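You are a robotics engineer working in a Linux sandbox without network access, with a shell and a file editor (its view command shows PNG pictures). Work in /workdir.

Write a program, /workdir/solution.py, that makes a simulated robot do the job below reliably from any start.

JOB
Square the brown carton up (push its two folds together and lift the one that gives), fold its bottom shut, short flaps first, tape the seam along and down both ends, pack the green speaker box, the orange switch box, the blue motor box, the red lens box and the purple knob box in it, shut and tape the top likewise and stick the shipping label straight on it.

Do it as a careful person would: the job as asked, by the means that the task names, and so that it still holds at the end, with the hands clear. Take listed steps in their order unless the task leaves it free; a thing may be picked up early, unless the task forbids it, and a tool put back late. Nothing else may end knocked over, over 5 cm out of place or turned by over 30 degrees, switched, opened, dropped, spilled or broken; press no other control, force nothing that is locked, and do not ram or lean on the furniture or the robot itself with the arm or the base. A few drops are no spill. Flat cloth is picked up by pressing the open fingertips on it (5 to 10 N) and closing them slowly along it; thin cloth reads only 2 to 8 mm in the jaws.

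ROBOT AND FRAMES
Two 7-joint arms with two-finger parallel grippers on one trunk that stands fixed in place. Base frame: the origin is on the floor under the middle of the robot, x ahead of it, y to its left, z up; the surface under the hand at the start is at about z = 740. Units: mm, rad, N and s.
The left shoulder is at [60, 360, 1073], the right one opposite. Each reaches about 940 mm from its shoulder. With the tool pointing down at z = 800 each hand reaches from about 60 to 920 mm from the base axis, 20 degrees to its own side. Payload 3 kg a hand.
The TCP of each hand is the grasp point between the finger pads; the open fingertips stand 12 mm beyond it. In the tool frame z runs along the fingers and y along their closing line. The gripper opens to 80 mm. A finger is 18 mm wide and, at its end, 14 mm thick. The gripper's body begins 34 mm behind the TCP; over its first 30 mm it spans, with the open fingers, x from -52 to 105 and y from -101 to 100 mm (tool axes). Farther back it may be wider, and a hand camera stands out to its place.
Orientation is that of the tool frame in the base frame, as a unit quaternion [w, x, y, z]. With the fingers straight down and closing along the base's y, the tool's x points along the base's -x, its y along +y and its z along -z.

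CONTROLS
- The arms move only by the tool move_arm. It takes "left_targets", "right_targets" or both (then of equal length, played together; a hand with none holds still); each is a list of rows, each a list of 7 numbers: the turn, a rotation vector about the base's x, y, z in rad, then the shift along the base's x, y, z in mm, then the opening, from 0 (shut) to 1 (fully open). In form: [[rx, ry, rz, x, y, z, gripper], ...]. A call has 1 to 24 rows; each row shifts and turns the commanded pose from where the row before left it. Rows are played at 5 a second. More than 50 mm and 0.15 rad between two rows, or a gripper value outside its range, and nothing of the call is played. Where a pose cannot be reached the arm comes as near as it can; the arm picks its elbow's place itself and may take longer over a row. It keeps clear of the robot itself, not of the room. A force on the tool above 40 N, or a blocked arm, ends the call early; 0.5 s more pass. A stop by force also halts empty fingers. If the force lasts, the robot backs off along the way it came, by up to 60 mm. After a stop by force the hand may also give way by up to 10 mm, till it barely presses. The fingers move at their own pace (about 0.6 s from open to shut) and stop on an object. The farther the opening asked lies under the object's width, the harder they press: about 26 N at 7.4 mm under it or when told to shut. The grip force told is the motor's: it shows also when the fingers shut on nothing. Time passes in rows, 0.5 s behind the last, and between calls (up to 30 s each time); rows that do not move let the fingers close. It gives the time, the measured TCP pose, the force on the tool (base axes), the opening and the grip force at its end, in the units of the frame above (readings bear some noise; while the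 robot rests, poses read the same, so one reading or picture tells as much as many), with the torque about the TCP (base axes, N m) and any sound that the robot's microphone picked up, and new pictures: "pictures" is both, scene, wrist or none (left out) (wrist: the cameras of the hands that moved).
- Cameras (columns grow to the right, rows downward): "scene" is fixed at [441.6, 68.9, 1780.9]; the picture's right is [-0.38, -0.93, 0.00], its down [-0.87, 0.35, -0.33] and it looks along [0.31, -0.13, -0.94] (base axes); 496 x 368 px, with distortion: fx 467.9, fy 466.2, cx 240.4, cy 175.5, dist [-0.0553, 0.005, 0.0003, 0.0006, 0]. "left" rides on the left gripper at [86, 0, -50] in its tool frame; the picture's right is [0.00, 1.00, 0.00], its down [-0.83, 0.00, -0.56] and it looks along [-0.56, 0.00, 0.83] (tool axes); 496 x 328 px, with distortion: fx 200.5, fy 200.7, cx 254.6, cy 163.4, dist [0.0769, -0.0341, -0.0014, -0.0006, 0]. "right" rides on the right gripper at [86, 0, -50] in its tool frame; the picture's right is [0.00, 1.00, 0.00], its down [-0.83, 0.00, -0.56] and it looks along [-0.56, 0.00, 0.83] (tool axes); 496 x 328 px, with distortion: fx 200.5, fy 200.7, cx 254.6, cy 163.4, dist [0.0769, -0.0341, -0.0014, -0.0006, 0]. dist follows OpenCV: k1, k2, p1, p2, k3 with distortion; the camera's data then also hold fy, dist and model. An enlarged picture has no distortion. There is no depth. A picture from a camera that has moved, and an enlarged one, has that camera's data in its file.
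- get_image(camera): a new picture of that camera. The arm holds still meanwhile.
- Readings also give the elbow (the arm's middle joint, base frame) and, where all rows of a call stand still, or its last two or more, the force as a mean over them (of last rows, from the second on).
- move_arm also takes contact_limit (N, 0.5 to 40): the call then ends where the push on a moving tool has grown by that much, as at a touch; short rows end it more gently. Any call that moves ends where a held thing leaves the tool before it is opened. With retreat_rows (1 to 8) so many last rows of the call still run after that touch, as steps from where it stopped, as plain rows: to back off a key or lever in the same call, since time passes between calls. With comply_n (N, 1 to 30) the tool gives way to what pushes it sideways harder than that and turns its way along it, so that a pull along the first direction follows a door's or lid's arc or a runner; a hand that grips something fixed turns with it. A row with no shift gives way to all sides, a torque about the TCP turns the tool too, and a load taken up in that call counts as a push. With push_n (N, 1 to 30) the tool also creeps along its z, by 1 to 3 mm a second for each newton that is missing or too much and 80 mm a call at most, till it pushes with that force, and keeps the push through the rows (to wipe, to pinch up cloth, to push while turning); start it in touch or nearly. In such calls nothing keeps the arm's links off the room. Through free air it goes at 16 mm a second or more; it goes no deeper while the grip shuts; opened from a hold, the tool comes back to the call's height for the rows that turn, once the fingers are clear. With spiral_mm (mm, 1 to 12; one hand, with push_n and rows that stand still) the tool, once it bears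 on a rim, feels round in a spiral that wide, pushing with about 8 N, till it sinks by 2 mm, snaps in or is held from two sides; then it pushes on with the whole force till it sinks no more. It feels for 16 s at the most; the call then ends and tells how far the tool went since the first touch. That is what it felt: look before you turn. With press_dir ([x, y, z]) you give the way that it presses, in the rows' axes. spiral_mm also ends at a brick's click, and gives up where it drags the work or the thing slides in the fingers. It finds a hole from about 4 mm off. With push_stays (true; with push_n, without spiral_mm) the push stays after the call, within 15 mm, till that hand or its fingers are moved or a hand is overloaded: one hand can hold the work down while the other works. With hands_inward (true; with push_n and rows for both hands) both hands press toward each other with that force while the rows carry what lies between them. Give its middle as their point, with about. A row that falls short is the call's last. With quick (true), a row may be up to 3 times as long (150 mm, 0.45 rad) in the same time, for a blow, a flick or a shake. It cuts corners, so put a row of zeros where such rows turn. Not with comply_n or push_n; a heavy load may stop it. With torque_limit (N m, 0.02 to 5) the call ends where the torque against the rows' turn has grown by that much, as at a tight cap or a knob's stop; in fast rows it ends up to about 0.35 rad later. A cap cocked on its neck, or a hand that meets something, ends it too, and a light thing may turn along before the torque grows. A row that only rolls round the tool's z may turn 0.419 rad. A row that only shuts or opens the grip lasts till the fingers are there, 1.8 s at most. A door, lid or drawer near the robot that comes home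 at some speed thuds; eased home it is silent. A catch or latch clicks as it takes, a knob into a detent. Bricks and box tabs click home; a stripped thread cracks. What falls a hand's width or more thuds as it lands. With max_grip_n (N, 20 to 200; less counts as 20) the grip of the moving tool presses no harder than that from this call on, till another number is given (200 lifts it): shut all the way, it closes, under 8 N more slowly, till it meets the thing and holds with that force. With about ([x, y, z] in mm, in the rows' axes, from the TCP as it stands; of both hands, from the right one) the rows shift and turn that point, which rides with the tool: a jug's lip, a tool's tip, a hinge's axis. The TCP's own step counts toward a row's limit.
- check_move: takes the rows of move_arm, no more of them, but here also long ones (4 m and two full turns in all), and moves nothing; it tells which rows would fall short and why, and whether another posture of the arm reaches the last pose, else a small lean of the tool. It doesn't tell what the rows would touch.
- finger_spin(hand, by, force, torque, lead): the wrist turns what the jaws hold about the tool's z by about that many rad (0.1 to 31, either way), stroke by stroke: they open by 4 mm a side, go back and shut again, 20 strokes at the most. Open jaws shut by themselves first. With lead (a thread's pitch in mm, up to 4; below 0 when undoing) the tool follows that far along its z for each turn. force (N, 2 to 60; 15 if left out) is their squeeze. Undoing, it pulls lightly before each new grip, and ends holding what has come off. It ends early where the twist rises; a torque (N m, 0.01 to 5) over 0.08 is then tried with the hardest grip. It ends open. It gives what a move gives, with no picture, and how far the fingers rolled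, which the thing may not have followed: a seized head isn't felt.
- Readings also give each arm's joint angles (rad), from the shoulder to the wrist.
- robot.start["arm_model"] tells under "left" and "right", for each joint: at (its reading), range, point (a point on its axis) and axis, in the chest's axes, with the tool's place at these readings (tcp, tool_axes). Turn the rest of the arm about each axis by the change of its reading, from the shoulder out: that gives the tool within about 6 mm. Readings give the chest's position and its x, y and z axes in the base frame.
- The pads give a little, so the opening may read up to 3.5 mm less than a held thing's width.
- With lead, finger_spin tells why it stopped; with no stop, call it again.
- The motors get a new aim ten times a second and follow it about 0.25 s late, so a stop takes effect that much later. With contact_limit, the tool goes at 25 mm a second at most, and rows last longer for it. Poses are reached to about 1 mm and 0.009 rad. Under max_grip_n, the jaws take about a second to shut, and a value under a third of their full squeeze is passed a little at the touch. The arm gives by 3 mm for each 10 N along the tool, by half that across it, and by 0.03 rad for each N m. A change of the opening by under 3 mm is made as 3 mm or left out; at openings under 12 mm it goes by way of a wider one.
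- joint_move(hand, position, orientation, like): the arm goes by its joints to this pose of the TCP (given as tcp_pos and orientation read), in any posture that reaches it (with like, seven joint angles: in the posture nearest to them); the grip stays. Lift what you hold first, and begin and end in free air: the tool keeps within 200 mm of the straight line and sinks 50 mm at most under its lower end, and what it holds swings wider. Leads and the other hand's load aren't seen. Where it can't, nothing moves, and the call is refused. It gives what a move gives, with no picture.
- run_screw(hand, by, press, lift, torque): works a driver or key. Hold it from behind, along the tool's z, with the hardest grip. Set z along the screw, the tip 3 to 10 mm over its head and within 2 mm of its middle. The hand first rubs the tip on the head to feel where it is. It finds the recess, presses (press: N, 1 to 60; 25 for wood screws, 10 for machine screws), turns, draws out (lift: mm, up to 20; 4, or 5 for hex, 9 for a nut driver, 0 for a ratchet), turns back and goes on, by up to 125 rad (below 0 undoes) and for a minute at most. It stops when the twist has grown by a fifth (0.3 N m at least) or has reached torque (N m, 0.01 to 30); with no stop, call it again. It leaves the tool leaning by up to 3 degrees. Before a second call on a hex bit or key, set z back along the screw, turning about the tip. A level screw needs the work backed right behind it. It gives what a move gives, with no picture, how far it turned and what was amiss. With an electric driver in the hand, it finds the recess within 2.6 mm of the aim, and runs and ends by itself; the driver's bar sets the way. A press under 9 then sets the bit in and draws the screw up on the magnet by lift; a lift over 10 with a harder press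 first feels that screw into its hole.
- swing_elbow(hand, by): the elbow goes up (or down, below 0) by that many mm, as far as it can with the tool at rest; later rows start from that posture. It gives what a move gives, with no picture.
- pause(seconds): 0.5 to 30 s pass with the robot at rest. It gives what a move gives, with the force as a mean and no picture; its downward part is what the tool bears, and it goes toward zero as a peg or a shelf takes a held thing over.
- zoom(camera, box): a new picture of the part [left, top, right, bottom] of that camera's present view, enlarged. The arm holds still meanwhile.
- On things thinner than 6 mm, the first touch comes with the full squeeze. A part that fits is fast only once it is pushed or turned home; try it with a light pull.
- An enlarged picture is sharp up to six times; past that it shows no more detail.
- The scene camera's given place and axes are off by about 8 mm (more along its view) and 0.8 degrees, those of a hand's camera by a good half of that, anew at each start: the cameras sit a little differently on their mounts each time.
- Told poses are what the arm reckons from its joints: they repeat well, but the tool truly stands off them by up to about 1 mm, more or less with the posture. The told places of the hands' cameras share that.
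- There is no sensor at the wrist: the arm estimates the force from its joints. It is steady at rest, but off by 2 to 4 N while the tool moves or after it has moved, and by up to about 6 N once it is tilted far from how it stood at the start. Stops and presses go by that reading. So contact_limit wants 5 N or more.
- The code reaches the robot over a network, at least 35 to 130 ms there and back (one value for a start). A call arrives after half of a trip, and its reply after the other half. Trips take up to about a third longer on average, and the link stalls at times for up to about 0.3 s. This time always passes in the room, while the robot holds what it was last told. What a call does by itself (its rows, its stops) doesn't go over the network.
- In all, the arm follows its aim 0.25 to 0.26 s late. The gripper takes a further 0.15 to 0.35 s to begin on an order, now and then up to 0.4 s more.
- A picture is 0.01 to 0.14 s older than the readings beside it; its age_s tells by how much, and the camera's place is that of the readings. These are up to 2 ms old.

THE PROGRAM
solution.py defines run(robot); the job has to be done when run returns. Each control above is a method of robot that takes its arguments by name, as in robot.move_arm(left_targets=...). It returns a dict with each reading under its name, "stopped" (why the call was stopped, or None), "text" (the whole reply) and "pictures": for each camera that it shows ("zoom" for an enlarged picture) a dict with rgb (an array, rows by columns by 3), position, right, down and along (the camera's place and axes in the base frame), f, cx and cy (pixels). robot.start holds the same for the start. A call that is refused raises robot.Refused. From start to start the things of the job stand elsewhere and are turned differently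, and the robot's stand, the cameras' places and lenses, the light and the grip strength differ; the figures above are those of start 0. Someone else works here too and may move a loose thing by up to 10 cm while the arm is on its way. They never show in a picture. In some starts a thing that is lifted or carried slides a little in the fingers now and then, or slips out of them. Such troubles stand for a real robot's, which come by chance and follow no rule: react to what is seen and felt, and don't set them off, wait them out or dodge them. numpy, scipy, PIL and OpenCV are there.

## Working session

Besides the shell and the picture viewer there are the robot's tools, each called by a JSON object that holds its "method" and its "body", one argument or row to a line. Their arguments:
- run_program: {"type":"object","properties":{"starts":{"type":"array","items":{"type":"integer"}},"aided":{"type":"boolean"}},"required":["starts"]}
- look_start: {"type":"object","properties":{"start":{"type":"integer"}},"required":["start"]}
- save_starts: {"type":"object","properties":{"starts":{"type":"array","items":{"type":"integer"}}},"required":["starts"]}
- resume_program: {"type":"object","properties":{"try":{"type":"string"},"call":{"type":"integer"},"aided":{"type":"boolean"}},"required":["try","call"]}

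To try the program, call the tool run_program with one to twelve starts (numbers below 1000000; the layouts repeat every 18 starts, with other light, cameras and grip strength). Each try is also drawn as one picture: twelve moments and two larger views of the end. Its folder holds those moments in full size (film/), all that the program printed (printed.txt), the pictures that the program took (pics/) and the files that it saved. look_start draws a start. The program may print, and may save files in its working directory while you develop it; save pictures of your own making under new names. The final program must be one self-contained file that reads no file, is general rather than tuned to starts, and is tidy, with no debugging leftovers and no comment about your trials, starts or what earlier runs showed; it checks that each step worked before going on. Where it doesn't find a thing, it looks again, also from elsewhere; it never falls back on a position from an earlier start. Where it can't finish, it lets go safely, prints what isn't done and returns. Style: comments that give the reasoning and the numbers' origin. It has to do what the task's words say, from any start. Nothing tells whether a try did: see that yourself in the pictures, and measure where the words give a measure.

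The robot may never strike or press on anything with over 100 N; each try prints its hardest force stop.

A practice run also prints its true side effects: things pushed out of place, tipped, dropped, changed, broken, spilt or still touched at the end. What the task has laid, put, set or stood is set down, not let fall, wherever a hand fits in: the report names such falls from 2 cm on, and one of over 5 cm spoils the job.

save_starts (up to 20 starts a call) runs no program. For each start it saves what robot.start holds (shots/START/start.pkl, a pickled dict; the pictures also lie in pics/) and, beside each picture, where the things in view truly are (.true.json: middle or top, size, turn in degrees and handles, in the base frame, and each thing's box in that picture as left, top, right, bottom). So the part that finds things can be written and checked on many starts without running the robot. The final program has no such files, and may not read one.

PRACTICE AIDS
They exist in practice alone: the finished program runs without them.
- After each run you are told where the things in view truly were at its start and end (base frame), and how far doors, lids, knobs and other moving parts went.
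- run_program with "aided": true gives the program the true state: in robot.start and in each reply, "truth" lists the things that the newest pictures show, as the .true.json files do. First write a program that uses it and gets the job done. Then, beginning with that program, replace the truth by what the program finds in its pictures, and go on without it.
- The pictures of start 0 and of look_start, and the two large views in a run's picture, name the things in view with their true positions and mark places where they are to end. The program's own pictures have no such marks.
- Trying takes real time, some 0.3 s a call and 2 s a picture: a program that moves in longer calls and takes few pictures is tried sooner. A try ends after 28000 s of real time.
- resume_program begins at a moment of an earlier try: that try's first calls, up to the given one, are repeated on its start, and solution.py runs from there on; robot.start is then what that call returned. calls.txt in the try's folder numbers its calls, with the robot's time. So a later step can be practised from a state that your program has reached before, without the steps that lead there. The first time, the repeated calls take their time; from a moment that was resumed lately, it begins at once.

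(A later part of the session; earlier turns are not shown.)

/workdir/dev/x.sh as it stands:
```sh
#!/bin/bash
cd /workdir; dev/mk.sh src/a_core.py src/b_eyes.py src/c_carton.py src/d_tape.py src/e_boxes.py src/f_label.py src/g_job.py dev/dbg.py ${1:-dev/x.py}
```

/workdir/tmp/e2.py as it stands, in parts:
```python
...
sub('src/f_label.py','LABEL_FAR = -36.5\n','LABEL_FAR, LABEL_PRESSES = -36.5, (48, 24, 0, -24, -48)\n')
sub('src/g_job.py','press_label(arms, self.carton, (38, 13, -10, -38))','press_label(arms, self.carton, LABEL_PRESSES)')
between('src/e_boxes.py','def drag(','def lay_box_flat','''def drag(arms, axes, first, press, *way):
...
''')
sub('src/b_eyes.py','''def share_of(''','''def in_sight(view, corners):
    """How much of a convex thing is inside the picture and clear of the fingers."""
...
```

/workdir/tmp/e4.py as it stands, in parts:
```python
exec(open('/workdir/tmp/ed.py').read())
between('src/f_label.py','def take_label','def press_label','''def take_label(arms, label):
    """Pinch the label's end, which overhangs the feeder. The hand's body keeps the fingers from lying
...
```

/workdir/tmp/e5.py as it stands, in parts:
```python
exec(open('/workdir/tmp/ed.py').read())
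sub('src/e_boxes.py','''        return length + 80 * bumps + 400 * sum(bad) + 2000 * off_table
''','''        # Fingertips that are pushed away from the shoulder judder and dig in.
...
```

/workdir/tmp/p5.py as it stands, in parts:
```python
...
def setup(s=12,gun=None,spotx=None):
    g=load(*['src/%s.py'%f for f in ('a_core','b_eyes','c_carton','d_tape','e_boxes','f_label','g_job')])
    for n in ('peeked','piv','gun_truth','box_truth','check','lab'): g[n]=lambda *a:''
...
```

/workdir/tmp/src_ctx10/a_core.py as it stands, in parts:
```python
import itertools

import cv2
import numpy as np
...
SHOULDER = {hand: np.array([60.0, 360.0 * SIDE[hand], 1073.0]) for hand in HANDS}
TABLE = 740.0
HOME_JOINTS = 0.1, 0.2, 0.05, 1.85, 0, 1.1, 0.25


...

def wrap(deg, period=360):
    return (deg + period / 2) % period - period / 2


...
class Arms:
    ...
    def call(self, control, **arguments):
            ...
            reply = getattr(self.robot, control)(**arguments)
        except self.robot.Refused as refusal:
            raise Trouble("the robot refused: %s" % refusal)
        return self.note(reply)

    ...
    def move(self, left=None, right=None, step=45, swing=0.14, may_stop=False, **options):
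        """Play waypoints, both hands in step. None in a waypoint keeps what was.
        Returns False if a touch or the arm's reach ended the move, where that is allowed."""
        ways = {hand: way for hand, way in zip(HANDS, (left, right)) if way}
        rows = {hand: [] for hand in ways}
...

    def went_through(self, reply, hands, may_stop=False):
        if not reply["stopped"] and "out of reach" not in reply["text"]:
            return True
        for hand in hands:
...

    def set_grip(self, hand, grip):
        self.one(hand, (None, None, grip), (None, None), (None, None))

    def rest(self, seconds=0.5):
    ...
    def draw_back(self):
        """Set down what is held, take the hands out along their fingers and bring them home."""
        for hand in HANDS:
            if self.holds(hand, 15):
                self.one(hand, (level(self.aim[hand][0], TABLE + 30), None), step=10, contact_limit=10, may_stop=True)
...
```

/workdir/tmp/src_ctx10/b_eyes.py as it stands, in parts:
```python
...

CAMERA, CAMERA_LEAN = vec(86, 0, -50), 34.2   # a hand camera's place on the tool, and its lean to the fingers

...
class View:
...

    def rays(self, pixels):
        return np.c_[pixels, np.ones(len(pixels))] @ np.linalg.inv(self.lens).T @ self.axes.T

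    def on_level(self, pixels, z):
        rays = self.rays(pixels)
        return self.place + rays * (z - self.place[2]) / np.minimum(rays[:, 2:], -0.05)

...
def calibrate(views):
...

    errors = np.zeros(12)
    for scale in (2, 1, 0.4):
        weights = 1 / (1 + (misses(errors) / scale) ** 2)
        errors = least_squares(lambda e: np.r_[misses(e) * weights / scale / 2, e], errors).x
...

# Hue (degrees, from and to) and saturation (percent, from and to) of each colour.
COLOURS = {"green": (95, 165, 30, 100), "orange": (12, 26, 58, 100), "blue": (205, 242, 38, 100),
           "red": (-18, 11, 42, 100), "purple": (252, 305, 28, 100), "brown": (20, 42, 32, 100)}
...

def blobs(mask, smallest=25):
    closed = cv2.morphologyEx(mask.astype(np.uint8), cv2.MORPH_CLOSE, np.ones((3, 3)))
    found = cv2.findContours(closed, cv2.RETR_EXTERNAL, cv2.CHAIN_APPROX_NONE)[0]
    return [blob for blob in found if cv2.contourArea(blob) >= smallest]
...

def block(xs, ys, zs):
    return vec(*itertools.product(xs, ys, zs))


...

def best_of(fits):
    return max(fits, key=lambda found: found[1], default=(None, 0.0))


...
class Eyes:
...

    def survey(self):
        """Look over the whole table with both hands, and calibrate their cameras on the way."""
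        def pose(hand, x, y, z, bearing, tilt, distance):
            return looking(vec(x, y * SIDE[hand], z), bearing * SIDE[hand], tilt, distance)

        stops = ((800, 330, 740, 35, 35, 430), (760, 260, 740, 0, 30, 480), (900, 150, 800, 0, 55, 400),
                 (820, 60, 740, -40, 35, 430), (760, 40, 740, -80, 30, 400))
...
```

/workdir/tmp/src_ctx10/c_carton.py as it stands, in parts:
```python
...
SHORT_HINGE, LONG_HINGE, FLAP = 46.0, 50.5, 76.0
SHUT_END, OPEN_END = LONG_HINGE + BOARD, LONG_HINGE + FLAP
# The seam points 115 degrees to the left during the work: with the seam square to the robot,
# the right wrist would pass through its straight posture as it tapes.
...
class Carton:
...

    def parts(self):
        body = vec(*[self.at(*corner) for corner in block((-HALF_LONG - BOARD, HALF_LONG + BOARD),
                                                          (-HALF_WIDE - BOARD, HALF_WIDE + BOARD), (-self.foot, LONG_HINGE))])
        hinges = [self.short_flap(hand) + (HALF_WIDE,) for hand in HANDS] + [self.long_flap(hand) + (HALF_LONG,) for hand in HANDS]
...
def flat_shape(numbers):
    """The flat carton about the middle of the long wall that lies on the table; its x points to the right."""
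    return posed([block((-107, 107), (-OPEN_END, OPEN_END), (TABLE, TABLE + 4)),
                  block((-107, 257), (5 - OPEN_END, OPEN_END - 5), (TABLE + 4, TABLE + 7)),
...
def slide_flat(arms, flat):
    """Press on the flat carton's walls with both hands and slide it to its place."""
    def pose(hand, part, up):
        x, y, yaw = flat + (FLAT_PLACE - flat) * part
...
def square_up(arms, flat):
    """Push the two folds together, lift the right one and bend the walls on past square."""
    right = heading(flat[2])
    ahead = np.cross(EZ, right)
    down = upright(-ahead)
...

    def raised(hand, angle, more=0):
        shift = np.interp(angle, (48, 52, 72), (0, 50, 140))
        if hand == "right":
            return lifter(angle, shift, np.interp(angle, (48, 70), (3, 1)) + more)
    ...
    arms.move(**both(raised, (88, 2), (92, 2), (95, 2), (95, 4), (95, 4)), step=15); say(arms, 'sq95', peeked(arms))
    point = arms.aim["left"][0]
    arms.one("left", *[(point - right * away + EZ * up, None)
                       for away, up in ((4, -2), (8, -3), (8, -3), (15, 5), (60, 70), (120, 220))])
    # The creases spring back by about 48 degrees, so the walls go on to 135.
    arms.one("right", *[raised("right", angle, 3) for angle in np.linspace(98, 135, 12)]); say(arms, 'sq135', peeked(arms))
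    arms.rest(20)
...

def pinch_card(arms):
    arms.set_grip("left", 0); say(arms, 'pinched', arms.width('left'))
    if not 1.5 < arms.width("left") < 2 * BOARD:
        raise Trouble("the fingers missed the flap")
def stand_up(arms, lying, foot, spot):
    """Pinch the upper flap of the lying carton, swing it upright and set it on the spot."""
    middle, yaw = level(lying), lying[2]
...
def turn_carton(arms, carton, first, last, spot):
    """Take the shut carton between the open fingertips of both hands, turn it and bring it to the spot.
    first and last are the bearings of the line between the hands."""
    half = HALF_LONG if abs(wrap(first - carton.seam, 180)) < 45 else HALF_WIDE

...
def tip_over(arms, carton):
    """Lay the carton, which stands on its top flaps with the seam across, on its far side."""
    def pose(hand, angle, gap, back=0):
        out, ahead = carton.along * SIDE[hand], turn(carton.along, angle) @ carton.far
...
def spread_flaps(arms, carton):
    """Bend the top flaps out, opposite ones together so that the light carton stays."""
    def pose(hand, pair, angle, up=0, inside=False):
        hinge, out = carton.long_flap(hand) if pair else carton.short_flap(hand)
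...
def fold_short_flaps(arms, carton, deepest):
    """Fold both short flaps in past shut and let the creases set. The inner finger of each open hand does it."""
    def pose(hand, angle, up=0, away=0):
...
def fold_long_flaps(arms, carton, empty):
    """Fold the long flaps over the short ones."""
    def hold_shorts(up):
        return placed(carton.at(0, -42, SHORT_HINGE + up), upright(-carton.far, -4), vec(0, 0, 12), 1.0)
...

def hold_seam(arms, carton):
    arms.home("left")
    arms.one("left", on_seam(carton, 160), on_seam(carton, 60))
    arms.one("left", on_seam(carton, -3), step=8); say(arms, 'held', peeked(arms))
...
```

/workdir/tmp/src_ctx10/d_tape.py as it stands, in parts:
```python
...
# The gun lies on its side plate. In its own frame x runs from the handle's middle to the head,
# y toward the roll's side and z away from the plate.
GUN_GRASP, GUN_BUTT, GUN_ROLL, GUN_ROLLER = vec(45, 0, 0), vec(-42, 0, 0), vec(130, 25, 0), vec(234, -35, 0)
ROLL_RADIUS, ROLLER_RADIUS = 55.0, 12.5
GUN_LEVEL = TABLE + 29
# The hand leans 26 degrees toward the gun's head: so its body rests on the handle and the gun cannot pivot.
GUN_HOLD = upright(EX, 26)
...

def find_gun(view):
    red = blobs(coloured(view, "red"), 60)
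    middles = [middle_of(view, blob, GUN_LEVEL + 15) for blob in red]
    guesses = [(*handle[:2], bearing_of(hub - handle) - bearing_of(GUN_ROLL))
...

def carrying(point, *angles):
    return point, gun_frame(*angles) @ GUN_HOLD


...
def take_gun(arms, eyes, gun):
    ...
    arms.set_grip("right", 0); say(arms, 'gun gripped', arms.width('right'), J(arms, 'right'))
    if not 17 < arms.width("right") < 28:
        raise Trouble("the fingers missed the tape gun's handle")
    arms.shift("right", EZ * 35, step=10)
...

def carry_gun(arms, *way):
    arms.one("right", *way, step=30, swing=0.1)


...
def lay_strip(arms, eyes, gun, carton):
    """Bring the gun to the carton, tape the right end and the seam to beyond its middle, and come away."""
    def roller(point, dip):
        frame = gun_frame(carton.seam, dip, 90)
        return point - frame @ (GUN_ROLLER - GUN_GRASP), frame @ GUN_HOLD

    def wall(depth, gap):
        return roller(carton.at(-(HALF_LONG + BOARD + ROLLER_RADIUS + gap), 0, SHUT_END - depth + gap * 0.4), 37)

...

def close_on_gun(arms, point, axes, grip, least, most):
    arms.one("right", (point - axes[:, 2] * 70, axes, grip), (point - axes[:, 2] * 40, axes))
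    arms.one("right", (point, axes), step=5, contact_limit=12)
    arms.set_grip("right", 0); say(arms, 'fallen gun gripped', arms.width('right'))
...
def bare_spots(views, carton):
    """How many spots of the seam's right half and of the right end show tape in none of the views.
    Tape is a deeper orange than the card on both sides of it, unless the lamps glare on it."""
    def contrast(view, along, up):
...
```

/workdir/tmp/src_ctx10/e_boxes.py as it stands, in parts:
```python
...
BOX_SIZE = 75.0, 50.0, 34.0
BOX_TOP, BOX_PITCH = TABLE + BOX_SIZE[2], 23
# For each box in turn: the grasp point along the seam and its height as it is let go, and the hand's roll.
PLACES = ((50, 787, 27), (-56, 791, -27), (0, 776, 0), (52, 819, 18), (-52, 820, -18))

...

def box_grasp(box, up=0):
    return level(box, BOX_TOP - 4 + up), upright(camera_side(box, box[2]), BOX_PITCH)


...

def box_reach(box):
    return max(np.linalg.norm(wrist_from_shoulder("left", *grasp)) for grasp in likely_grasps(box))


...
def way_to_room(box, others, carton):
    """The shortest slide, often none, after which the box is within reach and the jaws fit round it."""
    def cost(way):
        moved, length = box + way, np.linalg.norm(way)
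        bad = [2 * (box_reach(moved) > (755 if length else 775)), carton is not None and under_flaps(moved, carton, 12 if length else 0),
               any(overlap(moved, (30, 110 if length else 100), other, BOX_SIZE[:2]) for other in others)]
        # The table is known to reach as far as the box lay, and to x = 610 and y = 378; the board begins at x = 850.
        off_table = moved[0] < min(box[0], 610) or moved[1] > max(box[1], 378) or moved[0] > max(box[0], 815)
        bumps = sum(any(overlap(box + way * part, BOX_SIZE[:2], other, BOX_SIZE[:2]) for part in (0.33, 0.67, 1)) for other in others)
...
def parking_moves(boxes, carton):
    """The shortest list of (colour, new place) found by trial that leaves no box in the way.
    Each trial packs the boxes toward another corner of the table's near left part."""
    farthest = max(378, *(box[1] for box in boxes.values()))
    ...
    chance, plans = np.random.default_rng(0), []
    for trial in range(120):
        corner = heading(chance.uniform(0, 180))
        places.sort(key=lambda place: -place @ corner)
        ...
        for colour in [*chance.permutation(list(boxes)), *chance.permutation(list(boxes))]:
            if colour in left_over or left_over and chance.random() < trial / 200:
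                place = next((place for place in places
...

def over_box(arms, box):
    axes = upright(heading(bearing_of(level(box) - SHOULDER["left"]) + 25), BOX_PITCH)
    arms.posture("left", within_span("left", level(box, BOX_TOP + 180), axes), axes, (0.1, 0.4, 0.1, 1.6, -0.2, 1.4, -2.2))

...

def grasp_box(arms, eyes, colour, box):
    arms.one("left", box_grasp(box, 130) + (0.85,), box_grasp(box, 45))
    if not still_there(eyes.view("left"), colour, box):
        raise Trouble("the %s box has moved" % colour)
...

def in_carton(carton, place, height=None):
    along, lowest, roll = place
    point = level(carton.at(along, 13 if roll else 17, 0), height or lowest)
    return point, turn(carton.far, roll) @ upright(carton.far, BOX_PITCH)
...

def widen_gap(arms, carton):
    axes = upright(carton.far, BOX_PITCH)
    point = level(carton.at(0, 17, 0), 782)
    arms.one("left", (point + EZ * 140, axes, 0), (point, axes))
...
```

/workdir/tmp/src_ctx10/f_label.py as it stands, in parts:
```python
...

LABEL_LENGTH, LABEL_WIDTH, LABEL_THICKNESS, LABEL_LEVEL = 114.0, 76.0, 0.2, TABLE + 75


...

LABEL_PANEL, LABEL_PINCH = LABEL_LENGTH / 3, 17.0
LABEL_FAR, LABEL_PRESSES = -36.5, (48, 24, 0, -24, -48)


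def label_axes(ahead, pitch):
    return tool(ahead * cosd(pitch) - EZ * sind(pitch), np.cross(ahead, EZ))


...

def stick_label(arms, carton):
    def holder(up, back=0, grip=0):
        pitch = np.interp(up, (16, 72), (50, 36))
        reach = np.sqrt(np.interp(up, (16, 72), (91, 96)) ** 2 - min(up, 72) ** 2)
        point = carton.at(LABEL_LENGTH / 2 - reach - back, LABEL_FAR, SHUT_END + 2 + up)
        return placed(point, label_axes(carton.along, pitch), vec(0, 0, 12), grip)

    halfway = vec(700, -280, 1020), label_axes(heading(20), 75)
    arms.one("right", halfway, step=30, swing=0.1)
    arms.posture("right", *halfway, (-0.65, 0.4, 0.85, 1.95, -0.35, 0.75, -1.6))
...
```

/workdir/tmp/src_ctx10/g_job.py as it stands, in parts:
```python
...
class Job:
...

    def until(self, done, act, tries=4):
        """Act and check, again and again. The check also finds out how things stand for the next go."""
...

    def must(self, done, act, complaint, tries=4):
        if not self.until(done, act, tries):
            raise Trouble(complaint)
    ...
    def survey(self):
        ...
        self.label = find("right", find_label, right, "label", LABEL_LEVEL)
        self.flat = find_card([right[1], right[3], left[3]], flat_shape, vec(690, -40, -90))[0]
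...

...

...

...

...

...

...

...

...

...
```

```bash
cd /workdir && cat > tmp/c1.py <<'EOF'
import sys; sys.path.insert(0,'/workdir/tmp')
from ed import *
f='src/a_core.py'
sub(f,'import itertools\n\nimport cv2','''"""Make up the carton, tape its bottom, pack the five boxes, tape its top and label it.

Things are found by the hands' cameras: the outline of a thing's known shape is laid on the edge of
its colour in the pictures. Every step ends with a new look, and is done again from what that look
shows if it did not work. Job.steps lists the steps.

Lengths are in mm and angles in degrees, but joint angles in rad. The sizes of hand and arm are those
of the robot's description, the sizes of the things are their own measures, and the fingers' ways are
worked out from both. The arm gives by about 1 mm for 2 N, so a press is an aim that many mm into the card.
A list of joint angles is a posture from which the moves that follow stay inside the joints' ranges.
"""
import itertools

import cv2''')
sub(f,'TABLE = 740.0\nHOME_JOINTS = 0.1, 0.2, 0.05, 1.85, 0, 1.1, 0.25\n',
 'TABLE = 740.0   # the height of the surface under the hands\nHOME_JOINTS = 0.1, 0.2, 0.05, 1.85, 0, 1.1, 0.25   # elbow up, fingers down, the wrist in the middle of its range\n')
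sub(f,'''def wrap(deg, period=360):
    return''','''def wrap(deg, period=360):
    """The same angle, as near to zero as it can be."""
    return''')
sub(f,'''        """Play waypoints, both hands in step. None in a waypoint keeps what was.
        Returns False if a touch or the arm's reach ended the move, where that is allowed."""''',
'''        """Play waypoints, both hands in step. None in a waypoint keeps what was.
        step (mm) and swing (rad) are the most for one row of 0.2 s; the robot allows 50 and 0.15, and 24 rows a call.
        Returns False if a touch or the arm's reach ended the move, where that is allowed."""''')
sub(f,'''    def went_through(self, reply, hands, may_stop=False):
''','''    def went_through(self, reply, hands, may_stop=False):
        """Whether a move ran to its end. If not, the next one begins where the hands truly are."""
''')
sub(f,'''    def set_grip(self, hand, grip):
''','''    def set_grip(self, hand, grip):
        """Two more rows at rest give the fingers their 0.6 s."""
''')
sub(f,'''            except self.robot.Refused as refusal:
                say(self, 'refused', hand, first, point, str(refusal)[:60])
''','''            except self.robot.Refused:
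                continue
''')
sub(f,'''        """Set down what is held, take the hands out along their fingers and bring them home."""
''','''        """Set down what is held, take the hands out along their fingers and bring them home.
        Boxes and the gun are over 15 mm thick and card over 1.5 mm; the label stays in the jaws."""
''')

f='src/b_eyes.py'
sub(f,"CAMERA, CAMERA_LEAN = vec(86, 0, -50), 34.2   # a hand camera's place on the tool, and its lean to the fingers",
      "CAMERA, CAMERA_LEAN = vec(86, 0, -50), 34.2   # a hand camera's place on the tool, and its lean toward the fingers")
sub(f,'''    def rays(self, pixels):
''','''    def rays(self, pixels):
''')
sub(f,'''    def on_level(self, pixels, z):
''','''    def on_level(self, pixels, z):
        """Where the pixels' rays come down to a height."""
''')
sub(f,'''    errors = np.zeros(12)
    for scale in (2, 1, 0.4):
''','''    # False pairs miss by many pixels; they lose their weight as the scale shrinks.
    errors = np.zeros(12)
    for scale in (2, 1, 0.4):
''')
sub(f,'# Hue (degrees, from and to) and saturation (percent, from and to) of each colour.\n',
      '# Hue (degrees, from and to) and saturation (percent, from and to) of each colour after the white balance.\n# Orange and brown share their hues; the card is the duller one.\n')
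sub(f,'''def blobs(mask, smallest=25):
''','''def blobs(mask, smallest=25):
    """The outer contours of the mask's patches of at least so many pixels."""
''')
sub(f,'''def block(xs, ys, zs):
''','''def block(xs, ys, zs):
    """Every point with one of the xs, one of the ys and one of the zs: from two of each, a block's corners."""
''')
sub(f,'''def best_of(fits):
''','''def best_of(fits):
    """Of several (numbers, share), the one with the greatest share."""
''')
sub(f,'''        stops = ((800, 330''','''        # Five views for each hand fan out from its own side, over the back of the table, to its middle.
        # They overlap widely, which the calibration needs.
        stops = ((800, 330''')

f='src/c_carton.py'
sub(f,"SHUT_END, OPEN_END = LONG_HINGE + BOARD, LONG_HINGE + FLAP\n","SHUT_END, OPEN_END = LONG_HINGE + BOARD, LONG_HINGE + FLAP   # how far an end reaches, flaps shut and flaps straight\n")
sub(f,'''    def parts(self):
''','''    def parts(self):
        """The corners of the body and of each upper flap."""
''')
sub(f,'''    """The flat carton about the middle of the long wall that lies on the table; its x points to the right."""''',
'''    """The flat carton about the middle of the long wall that lies on the table; its x points to the right.
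    Its folds lie a long and a short wall apart, at x = -110 and 260, and its upper layer gapes by 2 degrees."""''')
sub(f,'''    """Press on the flat carton's walls with both hands and slide it to its place."""''',
'''    """Press on the flat carton's walls with both hands and slide it to its place.
    Each hand bears on it 40 mm from a fold with 10 to 20 N; the pads grip card better than the table does."""''')
sub(f,'''    """Push the two folds together, lift the right one and bend the walls on past square."""''',
'''    """Push the two folds together, lift the right one and bend the walls on past square.
    The right fold swings about the far edge of the wall on the table, with the short wall as its radius.
    The fingers touch the folds only: pressed anywhere else, the walls stay shut. Angles are the short wall's."""''')
sub(f,'''    def raised(hand, angle, more=0):
''','''    def raised(hand, angle, more=0):
        # The hands near each other as the carton opens, so it slides 140 mm to the right, where the right arm has room.
''')
sub(f,'''    point = arms.aim["left"][0]
    arms.one("left", *[(point - right * away''','''    # The left hand eases off first: let go at once, the walls would spring back and shoot the carton away.
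    point = arms.aim["left"][0]
    arms.one("left", *[(point - right * away''')
sub(f,'''    # The creases spring back by about 48 degrees, so the walls go on to 135.
''','''    # The creases spring back by about 48 degrees, so the walls go on to 135 and stay there while the creases set.
''')
sub(f,'''def pinch_card(arms):
''','''def pinch_card(arms):
    """Shut the left jaws on one layer of card."""
''')
sub(f,'''    """Pinch the upper flap of the lying carton, swing it upright and set it on the spot."""''',
'''    """Pinch the upper flap of the lying carton 13 mm from its tip, swing it upright and set it on the spot.
    The carton's lowest edge stays 20 mm over the table on the way."""''')
sub(f,'''    first and last are the bearings of the line between the hands."""''',
'''    first and last are the bearings of the line between the hands.
    The fingertips press 20 mm under the top, where the shut flaps stiffen the walls."""''')
sub(f,'''    """Lay the carton, which stands on its top flaps with the seam across, on its far side."""''',
'''    """Lay the carton, which stands on its top flaps with the seam across, on its far side.
    Both hands clamp its end walls and roll it, lifted by 14 mm so that the flaps' tips do not scrape."""''')
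sub(f,'''    """Bend the top flaps out, opposite ones together so that the light carton stays."""''',
'''    """Bend the top flaps out, opposite ones together so that the light carton stays.
    A crease keeps about 0.6 of its fold, so they come to rest 55 to 65 degrees out, clear of the packing hand."""''')
sub(f,'''    """Fold both short flaps in past shut and let the creases set. The inner finger of each open hand does it."""''',
'''    """Fold both short flaps in past shut and let the creases set. The inner finger of each open hand does it,
    as the two hands' bodies are too wide to meet over the carton."""''')
sub(f,'''    """Fold the long flaps over the short ones."""
''','''    """Fold the long flaps over the short ones. The left hand's flap leads, so that their tips do not meet.
    The empty carton would slide from a push on one side: its flaps go in together. The full one stays, but its
    boxes kept the short flaps from going deep: they stand so high that the right hand has to hold them down first."""
''')
sub(f,'''def hold_seam(arms, carton):
''','''def hold_seam(arms, carton):
    """Untaped, the long flaps spring up to about 48 degrees; the half open jaws press both of them down."""
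''')

f='src/d_tape.py'
sub(f,'''# y toward the roll's side and z away from the plate.
''','''# y toward the roll's side and z away from the plate. These are its measures in that frame.
''')
sub(f,'''GUN_LEVEL = TABLE + 29
''','''GUN_LEVEL = TABLE + 29   # the height of its middle as it lies
''')
sub(f,'''def find_gun(view):
''','''def find_gun(view):
    """x, y and yaw of the lying gun, from any two red patches that lie about as far apart as handle and hub."""
''')
sub(f,'''def carrying(point, *angles):
''','''def carrying(point, *angles):
    """The hand's waypoint for the gun's grasp point and its yaw, dip and roll."""
''')
sub(f,'''    if not 17 < arms.width("right") < 28:
''','''    if not 17 < arms.width("right") < 28:   # the handle reads 22 mm
''')
sub(f,'''def carry_gun(arms, *way):
''','''def carry_gun(arms, *way):
    """Gently: the gun's weight lies far ahead of the jaws."""
''')
sub(f,'''    """Bring the gun to the carton, tape the right end and the seam to beyond its middle, and come away."""''',
'''    """Bring the gun to the carton, tape the right end and the seam to beyond its middle, and come away.
    The tape sticks where the roller presses with 5 N or more. Rolled up the end wall, the gun would twist in
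    the jaws, so it is pressed on there every 20 mm. On the top it rolls, and the tape snaps as the gun lifts."""''')
sub(f,'''    def wall(depth, gap):
''','''    # The dips keep the handle so near to level that the press does not lever it out of the jaws,
    # and the blade off the card.
    def wall(depth, gap):
''')
sub(f,'''def close_on_gun(arms, point, axes, grip, least, most):
''','''def close_on_gun(arms, point, axes, grip, least, most):
    """Go in along the fingers and shut them on a part that is between least and most mm thick."""
''')
sub(f,'''    Tape is a deeper orange than the card on both sides of it, unless the lamps glare on it."""''',
'''    Tape is a deeper orange than the card on both sides of it, unless the lamps glare on it:
    it raises (red - blue) / (red + blue) by 0.1 to 0.2, and bare card varies by 0.03."""''')

f='src/e_boxes.py'
sub(f,'''BOX_TOP, BOX_PITCH = TABLE + BOX_SIZE[2], 23
# For each box in turn: the grasp point along the seam and its height as it is let go, and the hand's roll.
''','''BOX_TOP = TABLE + BOX_SIZE[2]
BOX_PITCH = 23   # the hand's lean toward its camera, which lifts the camera over the carton's far wall
# For each box in turn: the grasp point along the seam and its height as it is let go, and the hand's roll.
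# Three boxes lie crosswise on the floor and two on top of them. The hand is nearly as wide as the carton is long,
# so it rolls to reach toward an end.
''')
sub(f,'''def box_grasp(box, up=0):
''','''def box_grasp(box, up=0):
    """The jaws close across the box's width, just under its top, so that the fingers need little room in the carton."""
''')
sub(f,'''def box_reach(box):
''','''def box_reach(box):
    """How far from the shoulder the wrist has to go for the box."""
''')
sub(f,'''    def cost(way):
''','''    def cost(way):
        # In mm of sliding: a bump into another box is a nuisance, a bad end is worse, and the rest is ruled out.
''')
sub(f,'''        # The table is known to reach as far as the box lay, and to x = 610 and y = 378; the board begins at x = 850.
''','''        # The table reaches as far as the box lay, and to x = 610 and y = 378; the board at its back begins at x = 850.
''')
sub(f,'''    """The shortest list of (colour, new place) found by trial that leaves no box in the way.
    Each trial packs the boxes toward another corner of the table's near left part."""''',
'''    """A short list of (colour, new place) that leaves no box in the way: the best of many random plans,
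    each of which packs the boxes toward another corner of the table's near left part."""''')
sub(f,'    for trial in range(120):\n','    for draw in range(120):\n')
sub(f,'chance.random() < trial / 200','chance.random() < draw / 200')
sub(f,'''def over_box(arms, box):
''','''def over_box(arms, box):
    """Go high over a place, with the wrist turned so that it reaches both the boxes and the carton."""
''')
sub(f,'''def grasp_box(arms, eyes, colour, box):
''','''def grasp_box(arms, eyes, colour, box):
    """Come down on the box, with a last look from just above it, and shut the jaws on it."""
''')
sub(f,'''def in_carton(carton, place, height=None):
''','''def in_carton(carton, place, height=None):
    """The waypoint at or over a place. It lies beyond the seam, which keeps the leaning hand off the near wall."""
''')
sub(f,'''def widen_gap(arms, carton):
''','''def widen_gap(arms, carton):
    """Open the jaws in the carton's middle: that pushes the boxes there toward the ends."""
''')

f='src/f_label.py'
sub(f,'''LABEL_LENGTH, LABEL_WIDTH, LABEL_THICKNESS, LABEL_LEVEL = 114.0, 76.0, 0.2, TABLE + 75
''','''# The label's measures, and the height at which the feeder offers it.
LABEL_LENGTH, LABEL_WIDTH, LABEL_THICKNESS, LABEL_LEVEL = 114.0, 76.0, 0.2, TABLE + 75
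# Its near third overhangs the feeder; the jaws take 17 mm of that.
LABEL_PANEL, LABEL_PINCH = LABEL_LENGTH / 3, 17.0
# It goes lengthwise on the near long flap, as the board shows, and is pressed at these places along it.
LABEL_FAR, LABEL_PRESSES = -36.5, (48, 24, 0, -24, -48)
''')
sub(f,'''LABEL_PANEL, LABEL_PINCH = LABEL_LENGTH / 3, 17.0
LABEL_FAR, LABEL_PRESSES = -36.5, (48, 24, 0, -24, -48)


def label_axes(ahead, pitch):
''','''def label_axes(ahead, pitch):
    """Fingers ahead and pitch degrees down, one above the other."""
''')
sub(f,'''def stick_label(arms, carton):
    def holder(up, back=0, grip=0):
        pitch = np.interp(up, (16, 72), (50, 36))
        reach = np.sqrt(np.interp(up, (16, 72), (91, 96)) ** 2 - min(up, 72) ** 2)
        point = carton.at(LABEL_LENGTH / 2 - reach - back, LABEL_FAR, SHUT_END + 2 + up)
        return placed(point, label_axes(carton.along, pitch), vec(0, 0, 12), grip)
''','''def stick_label(arms, carton):
    """Set the label's free end on the carton and lay the rest down behind it, then press it on and let go."""
    def holder(up):
        # The free end sticks at its first touch, so the fingertips sink on an arc about it, as far off as the label hangs.
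        pitch = np.interp(up, (16, 72), (50, 36))
        reach = np.sqrt(np.interp(up, (16, 72), (91, 96)) ** 2 - min(up, 72) ** 2)
        point = carton.at(LABEL_LENGTH / 2 - reach, LABEL_FAR, SHUT_END + 2 + up)
        return placed(point, label_axes(carton.along, pitch), vec(0, 0, 12), 0)
''')

f='src/g_job.py'
between(f,'    def until(self, done, act, tries=4):','    def must(','''    def attempt(self, act):
        """Do something; if it goes wrong, say so and get the hands clear."""
        try:
            act()
        except Trouble as trouble:
            print("Drawing back:", trouble)
            self.arms.draw_back()

    def until(self, done, act, goes=4):
        """Act and check, again and again. The check also finds out how things stand for the next go."""
        for _ in range(goes):
            self.attempt(act)
            if done():
                return True
        return False

''')
sub(f,'''    def must(self, done, act, complaint, tries=4):
        if not self.until(done, act, tries):''','''    def must(self, done, act, complaint, goes=4):
        if not self.until(done, act, goes):''')
sub(f,'self.until(lambda: True, lambda: widen_gap(self.arms, self.carton))','self.attempt(lambda: widen_gap(self.arms, self.carton))')
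sub(f,'''    def survey(self):
        views''','''    def survey(self):
        """Find all the things, and choose the spot on which the carton is worked on."""
        views''')
sub(f,'''        self.flat = find_card([right[1]''','''        # The carton is sought outward from the table's middle; it is looked at again before it is touched.
        self.flat = find_card([right[1]''')
sub(f,'''    def stands(self, found):
''','''    def stands(self, found):
        """Take note of the standing carton. It looks the same after half a turn: the nearer bearing is the true one."""
''')
sub(f,'''    def take_box(self, colour):
''','''    def take_box(self, colour):
        """Grasp a box. One that is out of reach or hemmed in is first slid to where there is room."""
''')
sub(f,'''    def clear_the_spot(self):
''','''    def clear_the_spot(self):
        """Put aside the boxes that lie where the carton is to be worked on."""
''')
sub(f,'''    def pack_box(self, colour, place):
        arms = self.arms

        def watch():
            arms.one("right", looking(self.carton.at(0, 0, 0), 85, 52, 500))

        def put():
            watch()
''','''    def pack_box(self, colour, place):
        """Put one box in the carton, on which the right hand's camera keeps an eye."""
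        arms = self.arms

        def put():
            arms.one("right", looking(self.carton.at(0, 0, 0), 85, 52, 500))
''')
sub(f,'''            if arms.aim["left"][0][1] > 150:
''','''            if arms.aim["left"][0][1] > 150:   # the hand has drawn back
''')
sub(f,'''            case, found = self.see((lying_shape(OPEN_END), vec(665, -88, 0, 0)), (flat_shape, self.flat))''',
'''            case, found = self.see((lying_shape(OPEN_END), np.r_[FLAT_PLACE[:2] - (0, 143), 0, 0]), (flat_shape, self.flat))''')
sub(f,'''    def shut(self, empty):
        def shorts_in():
''','''    def shut(self, empty):
        """Fold the upper end shut. Short flaps go in as deep as there is room: to 148 degrees, or to 112 over the boxes.
        They come to rest at about 0.6 of that; a flap that stays at over 20 degrees has been folded."""
        def shorts_in():
''')
between(f,'''        for bearing, tilt, distance, enough in ((-10, 30, 520, 1)''','''        raise Trouble("the tape gun is not to be seen")''','''
        def look(*stop):
            self.arms.one("right", looking(near, *stop), may_stop=True)
            views.append(self.eyes.view("right"))

        # Six numbers take three views. With each further view, a poorer fit will do.
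        look(-10, 30, 520)
        look(35, 35, 400)
        for *stop, enough in ((-50, 35, 400, 0.5), (-5, 25, 380, 0.4), (-30, 50, 450, 0.3)):
            look(*stop)
            found, share = find_fallen_gun(views[-3:]); say(self.arms, 'fallen', len(views), found, '%.2f' % share, true_fallen())
            if share > enough:
                return found
''')
sub(f,'''        """Bring a gun that has fallen, or was set down on the way, back to its place."""''',
'''        """Bring a gun that has fallen, or was set down on the way, back to its place.
        Each go takes it one stage nearer: from standing to lying, from plate up to plate down, and then home."""''')
sub(f,'''            return any(np.linalg.norm(level(fallen) - level(place)) < 20 and np.trace(gun_frame(*fallen[3:]).T @ gun_frame(place[2])) > 1 + 2 * cosd(12)
                       for place in (self.gun, within_reach(self.gun)))
''','''            return any(np.linalg.norm(level(fallen) - level(place)) < 20
                       and Rotation.from_matrix(gun_frame(*fallen[3:]).T @ gun_frame(place[2])).magnitude() < np.radians(12)
                       for place in (self.gun, within_reach(self.gun)))
''')
sub(f,'''    def turn_over(self):
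''','''    def turn_over(self):
        """Two quarter turns: the carton is laid on its side, and stood up again by an open flap."""
''')
sub(f,'''    def put_label(self):
''','''    def put_label(self):
        """Take the label from the feeder and stick it on. Only a label that lies flat shows its true size from both sides."""
''')
EOF
python3 tmp/c1.py && cat > src/h_run.py <<'EOF'


def run(robot):
    job = Job(robot)
    steps = job.steps()
    try:
        while steps:
            steps[0][1]()
            del steps[0]
    except Exception as trouble:   # whatever it is, the hands have to come away safely
        print("Cannot go on:", trouble)
        print("Not done:", ", ".join(name for name, _ in steps))
    for flaw in job.flaws:
        print("Not as it should be:", flaw)
    try:
        job.arms.draw_back()
        job.arms.move(**{hand: [(None, None, 1.0)] for hand in HANDS})
    except Trouble as trouble:
        print("The hands could not be brought home:", trouble)
EOF
cat > dev/final.py <<'EOF'
import re, ast, builtins, sys
s=''.join(open('/workdir/src/%s.py'%f).read() for f in ('a_core','b_eyes','c_carton','d_tape','e_boxes','f_label','g_job','h_run'))
s=re.sub(r'; (say|check)\(.*$','',s,flags=re.M)
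s=re.sub(r'^ *(say|note_contrast)\(.*\n','',s,flags=re.M)
open('/workdir/solution.py','w').write(s)
t=ast.parse(s)
defined=set(dir(builtins)); used={}
for n in ast.walk(t):
    if isinstance(n,(ast.FunctionDef,ast.ClassDef)): defined.add(n.name)
    elif isinstance(n,ast.arg): defined.add(n.arg)
    elif isinstance(n,ast.alias): defined.add((n.asname or n.name).split('.')[0])
    elif isinstance(n,ast.ExceptHandler) and n.name: defined.add(n.name)
    elif isinstance(n,ast.Name):
        if isinstance(n.ctx,ast.Load): used[n.id]=n.lineno
        else: defined.add(n.id)
    elif isinstance(n,ast.Attribute): used.setdefault('.'+n.attr,n.lineno)
print('undefined:',[(k,v) for k,v in used.items() if k[0]!='.' and k not in defined])
print('unused:',[k for k in defined-set(dir(builtins)) if k not in used and '.'+k not in used and not k.startswith('__')])
print(len(s.split('\n')),'lines; longest',max(map(len,s.split('\n'))),'; over 130:',sum(len(l)>130 for l in s.split('\n')))
print('words:',re.findall(r'(?i)\b(?:trials?|tries|starts?|runs?|truth|debug)\b',s))
EOF
python3 dev/final.py
```

```text
undefined: []
unused: ['_', 'run']
1924 lines; longest 140 ; over 130: 10
words: ['start', 'trial', 'trial', 'trial', 'trial', 'runs', 'run']
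```

```bash
cd /workdir && grep -h " tape \[" runs/071_*/log.txt | cut -d' ' -f3- | head -60; awk 'length>125 {print FILENAME": "FNR": "length}' solution.py | wc -l; awk 'length>125' solution.py
```

```text
[31 25 26 27 26 26 26 27 27 26 27 27 27 26 27]
[ 0  0  0  0  0  0  0  0 10 26 26 26  0  1  1]
[33 27 27 26 27 27 28 27 26 26 25 26 27 26 25]
[34 26 26 26 26 27 27 27 27 28 27 28 21 22 20]
[ 2  0  0  0  0  0  0  0  9 26 26 27  4  4  6]
[ 1  0  0  0  0  0  0  0 11 26 27 28  4  4  5]
[ 6  0  0  0  0  0  0  0  6 26 27 26 19 18 18]
[32 26 26 26 27 27 27 27 26 27 26 27 23 22 22]
[31 25 26 26 26 26 26 27 26 27 27 27 26 25 25]
[30 25 26 26 26 26 26 26 27 26 27 27 25 25 25]
[33 26 25 26 26 26 26 27 27 27 27 26 23 21 21]
[32 25 25 26 26 26 27 26 26 27 26 26 23 21 20]
[29 29 28 28 28 29 28 28 29 28 29 28 24 24 22]
[27 28 27 28 28 28 28 27 28 28 28 28 27 27 24]
[35 29 28 28 27 27 27 27 28 28 28 28 23 22 20]
[34 28 28 28 28 28 28 28 27 28 28 27 23 24 22]
[30 26 26 26 26 27 27 26 27 26 27 27 24 24 23]
[31 27 26 27 26 26 27 27 28 27 28 27 22 21 21]
[31 26 25 26 26 26 26 26 27 26 27 27 23 20 18]
[30 25 26 26 27 27 26 26 28 26 28 27 20 20 18]
[29 25 25 25 26 26 26 27 26 27 27 26 24 23 24]
[29 25 25 25 26 26 26 26 26 26 26 26 24 23 23]
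[30 24 25 25 25 26 26 27 27 27 27 26 24 22 20]
[28 24 24 24 26 26 26 26 27 27 26 26 24 23 21]
[34 33 33 33 33 33 33 33 34 34 33 32 27 25 25]
[33 33 32 33 33 33 33 33 33 33 33 32 25 24 23]
[34 33 33 33 33 33 33 33 34 33 33 29 21 20 19]
[33 33 33 33 33 33 33 33 33 33 33 32 20 20 19]
[30 27 26 27 27 27 27 27 27 27 27 27 25 26 25]
[ 0  0  0  0  0  0  0  0 10 26 26 27  1  0  0]
[29 26 27 27 27 28 27 27 28 27 26 27 24 23 24]
[-3  0  1  2  2  1  3 15 19  5  5 12  5  6  6]
[31 26 26 26 25 27 27 27 27 27 26 27 22 21 21]
[31 25 25 26 26 26 27 26 26 26 27 26 21 24 21]
[32 26 25 26 27 27 26 26 26 26 27 26 26 24 25]
[33 25 25 25 25 26 25 25 25 25 25 25 24 24 24]
[32 26 25 25 24 25 25 25 25 25 26 26 24 23 21]
[32 24 24 25 25 25 25 26 26 25 25 25 24 23 22]
[32 26 25 26 26 26 26 26 26 26 26 26 25 25 24]
[31 25 25 26 25 25 26 27 26 26 26 25 24 23 24]
[34 26 25 25 25 26 26 26 26 26 26 26 23 23 22]
[31 25 25 25 26 26 26 27 26 26 26 25 24 24 21]
[28 25 26 26 26 26 26 26 26 26 27 26 26 25 25]
[28 25 26 26 26 26 26 26 26 26 26 26 24 23 24]
[30 25 25 25 25 25 26 26 26 26 26 26 21 19 19]
[28 25 25 25 26 26 26 26 26 26 26 25 21 20 19]
21
                                                          (-HALF_WIDE - BOARD, HALF_WIDE + BOARD), (-self.foot, LONG_HINGE))])
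        hinges = [self.short_flap(hand) + (HALF_WIDE,) for hand in HANDS] + [self.long_flap(hand) + (HALF_LONG,) for hand in HANDS]
        tube = block((-OPEN_END + 2, far_end), (-HALF_LONG - BOARD, HALF_LONG + BOARD), (-HALF_WIDE - BOARD, HALF_WIDE + BOARD))
        arms.move(**both(pose, (pair, 0, 60, True), (pair, 0, 0, True), *[(pair, angle) for angle in np.linspace(0, most, 12)]))
HANDLE, HUB, ROLL = block((-58, 69), (-8.5, 8.5), (-16, 16)), disc(GUN_ROLL, 34, (24,)), disc(GUN_ROLL, ROLL_RADIUS, (-24, 24))
    arms.one("right", *[(first + (last - first) * part, upright(heading(180 + (camera - 180) * part)), 1.0) for part in (0.5, 1)])
    arms.one("right", *[(level(point, GUN_LEVEL + 17) + heading(aim) * (along - GUN_GRASP[0]), upright(heading(aim + butt_side)))
        point = level(head + (place - head) * part, TABLE + 29 * sind(angle) + length * cosd(angle) + up) - ahead * length * sind(angle)
    carry_gun(arms, *[pose(0, angle) for angle in range(80, 29, -10)], *[pose(part, 20, 0, 45) for part in (0, 0.25, 0.5, 0.75, 1)])
        tape, card = (np.median(sample((red - blue) / (red + blue + 1), view.project(vec(*[carton.at(along, far, up) for far in fars]))))
    on_end = [max(contrast(view, -HALF_LONG - BOARD, SHUT_END - depth) for view in views if view.hand == "right") for depth in (12, 26, 40)]
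    inside = vec(*[carton.at(*corner) for corner in block((-HALF_LONG, HALF_LONG), (-HALF_WIDE, HALF_WIDE), (0, SHORT_HINGE))])
    return cv2.rotatedRectangleIntersection((one[:2].tolist(), size, one[2]), (other[:2].tolist(), other_size, other[2]))[0] > 0
        bad = [2 * (box_reach(moved) > (755 if length else 775)), carton is not None and under_flaps(moved, carton, 12 if length else 0),
        bumps = sum(any(overlap(box + way * part, BOX_SIZE[:2], other, BOX_SIZE[:2]) for part in (0.33, 0.67, 1)) for other in others)
    return min([vec(0, 0, 0)] + [heading(angle) * length for angle in range(0, 360, 15) for length in range(20, 261, 15)], key=cost)
    drag(arms, upright(out, BOX_PITCH), edge + arm, 2.5, *[turn(np.cross(out, EZ), angle) @ arm - arm for angle in range(5, 56, 5)])
            self.boxes[colour] = find("left", lambda view: find_box(view, colour), left[:2] + left[3:4], colour + " box", BOX_TOP)
            cases = [(left, right, *longs) for left in (rest, self.carton.flaps[0]) for right in (rest, self.carton.flaps[1])]
        self.must(shorts_in, lambda: fold_short_flaps(self.arms, self.carton, 148 if empty else 112), "the short flaps do not stay in")
        """Take the label from the feeder and stick it on. Only a label that lies flat shows its true size from both sides."""
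```

```bash
cd /workdir && python3 - <<'EOF'
import glob,re,numpy as np
for f in sorted(glob.glob('runs/0[67]*/log.txt')):
    for l in open(f):
        m=re.match(r'(\d+) tape \[(.*)\]',l)
        if m:
            v=np.array(m[2].split(),int)
            if v.min()<17: print(f[5:-8],m[1],v)
EOF
```

```text
063_start0 379 [ 5  2  0 -3 -5 -6 -7 -7 -7 -6 -5 -3 27 26 25]
063_start0 465 [ 5  2  0 -3 -5 -6 -7 -7 -7 -7 -6 -4 27 26 26]
063_start0 544 [ 5  1 -1 -3 -5 -7 -7 -8 -8 -7 -6 -5 27 27 26]
063_start0 633 [14 11 10  9  8 11 13 14  8  4  0  0 29 30 29]
063_start0 700 [ 0  0  0  0  0  0  0  6 11 10  6  5  0  0  0]
063_start0 738 [ 0  0  0  0  0  0  0  8 12 10  6  5  0  0  0]
063_start0 776 [ 0  0  0  0  0  0  0  7 11  9  6  4  0  0  0]
063_start0 819 [ 0  0  0  0  0  0  0  7 12 10  6  5  0  0  1]
063_start1 332 [17 14 12  9  6  4  3  1  1  0  1  1 26 26 26]
063_start1 411 [18 13 11  8  6  4  2  2  0  0  1  1 25 26 25]
063_start1 490 [17 14 10  9  6  4  1  1  0  1  1  1 28 27 26]
063_start1 570 [16 14 11  8  6  4  2  2  1  1  1  2 26 26 25]
063_start1 680 [17 13 12  8  7  5  3  2  2  2  3  4 26 24 24]
063_start1 764 [16 12 10  7  5  4  2  1  1  0  1  3 24 24 24]
063_start1 844 [15 13 11  9  7  5  2  2  2  2  3  4 26 24 23]
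063_start1 928 [15 13 10  8  6  4  2  2  1  1  2  4 25 25 26]
063_start1 1228 [15 12  9  6  4  2  1  0  0  0  0  0 22 21 19]
063_start1 1308 [16 13  9  7  6  2  1  0  0  0  0  1 21 22 21]
063_start1 1386 [16 12 10  7  4  3  1  0  0  0  0  2 22 21 21]
063_start1 1465 [15 12  9  7  4  2  1  0  0  0  0  1 23 20 21]
063_start1 1575 [16 12 10  7  5  4  3  2  2  2  2  3 23 22 20]
063_start1 1654 [14 13  9  7  6  4  2  2  2  1  2  3 22 22 19]
063_start1 1695 [20 17 15 11  9  7  5  3  3  3  3  3 22 22 20]
063_start1 1772 [14 12 10  7  5  3  2  2  1  3  3  3 22 23 21]
063_start10 275 [15 12  9  7  6  4  3  3  3  4  4  5 26 25 27]
063_start10 354 [15 12  9  7  5  4  3  3  3  3  4  5 25 24 25]
063_start10 433 [15 12 10  7  6  4  3  2  3  3  4  5 25 25 26]
063_start10 474 [22 20 18 17 18 20 21 19 15 11  9  8 29 28 28]
063_start10 542 [ 0  0  0  0  0  0  0  0  2 10 11 12  0  0  0]
063_start10 565 [ 0  0  0  0  0  0  0  0  2  9 11 11  0  0  0]
063_start10 588 [ 0  0  0  0  0  0  0  0  2 10 11 12  0  0  0]
063_start10 611 [ 0  0  0  0  0  0  0  0  2 10 11 12  0  0  0]
063_start10 851 [-8 -7 -1 -2  0  0  0 22 22  0 -2 11  0  0  0]
063_start10 874 [-9 -8 -2 -1  0  0  1 21 19 -1  0 11  0  0  0]
063_start10 897 [-8 -7 -1 -2  0  0  0 22 22  0 -2  8  0  0  0]
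063_start10 920 [-9 -8 -1 -1  1 -1  1 21 20 -1 -1 12  0  0  0]
063_start13 259 [-6 -7  0  3  2  0 -1  7 -1 -5  0  6  0  0  0]
063_start13 417 [ 0  0  0  0  0  0  0  0 15 31 32 33 -1  1  0]
063_start17 334 [14  9  6  3  1  0 -1 -2 -3 -2 -2  0 28 28 28]
063_start17 375 [22 18 16 14 13 13 15 18 18 15  9  6 29 28 28]
063_start17 442 [ 0  0  0  0  0  0  0  0  1 10 13 12  0  0  0]
063_start17 465 [ 0  0  0  0  0  0  0  0  2 10 13 12  0  0  0]
063_start17 488 [ 0  0  0  0  0  0  0  0  1 10 12 11  0  0  0]
063_start17 511 [ 0  0  0  0  0  0  0  0  2 10 12 11  0  0  0]
063_start17 786 [-7 -7 -1  0  1  0 -2 16 20 20  7  1  0  0  0]
063_start17 809 [-8 -4  0  0  1  0 -2 18 20 20  1 -1  0  0  0]
063_start17 832 [-9 -7 -1 -1  0  0 -2 17 20 19  6  0 -1  0  0]
063_start17 855 [-9 -6  0  0  1  0 -1 13 17 18  6  5  0  0  0]
063_start5 288 [16 12 10  7  5  3  1  0  0  0  0  1 26 26 26]
063_start5 366 [16 13 10  8  5  3  2  0  0  0  0  1 26 26 26]
063_start5 446 [16 12 10  7  5  3  1  1  0  0  1  2 28 27 26]
063_start5 487 [23 20 18 18 19 22 22 16 10  6  4  4 27 26 26]
063_start7 243 [20 16 14 11  9  6  5  5  4  4  4  5 24 23 23]
063_start7 329 [17 12 10  8  6  3  3  1  1  1  2  3 23 21 22]
063_start7 412 [18 15 13 10  8  7  6  5  5  5  5  6 23 22 22]
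063_start7 493 [17 15 12 10  8  6  5  4  4  5  5  5 22 22 22]
063_start7 607 [18 15 13 10  9  7  7  5  5  6  6  7 23 22 22]
063_start7 690 [18 15 14 11  9  8  7  6  6  7  7  8 22 22 24]
063_start9 271 [12  9  6  3  1  0 -1 -1 -1  0  0  0 26 25 26]
063_start9 349 [13  9  6  4  2  0  0 -1 -1  0  0  1 26 25 25]
063_start9 427 [12  9  6  4  2  0  0  0  0  0  0  1 26 25 25]
063_start9 504 [12  9  7  4  2  1  0  0  0  0  1  2 25 25 25]
063_start9 576 [0 0 0 0 0 0 0 0 2 6 7 8 0 0 0]
063_start9 618 [0 0 0 0 0 0 0 0 2 6 7 8 0 0 0]
063_start9 660 [0 0 0 0 0 0 0 0 2 6 6 7 0 0 0]
063_start9 702 [0 0 0 0 0 0 0 0 2 6 7 7 0 0 0]
063_start9 929 [-6 -3  0 -1 -1  0  1 21 20 10  5  8  0  0  0]
063_start9 971 [-6 -3  0  0 -1  0  0 21 20 14  6 11  0  0  0]
063_start9 1013 [-5 -3  0  0 -1  0  0 20 18  9  4 10  0  0  0]
063_start9 1055 [-6 -4 -1 -1 -1  0  0 20 19 13  6 12  0  0  0]
071_start1005 411 [ 0  0  0  0  0  0  0  0 10 26 26 26  0  1  1]
071_start1005 873 [ 2  0  0  0  0  0  0  0  9 26 26 27  4  4  6]
071_start1005 939 [ 1  0  0  0  0  0  0  0 11 26 27 28  4  4  5]
071_start1005 1039 [ 6  0  0  0  0  0  0  0  6 26 27 26 19 18 18]
071_start1032 397 [ 0  0  0  0  0  0  0  0 10 26 26 27  1  0  0]
071_start1032 750 [-3  0  1  2  2  1  3 15 19  5  5 12  5  6  6]
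```

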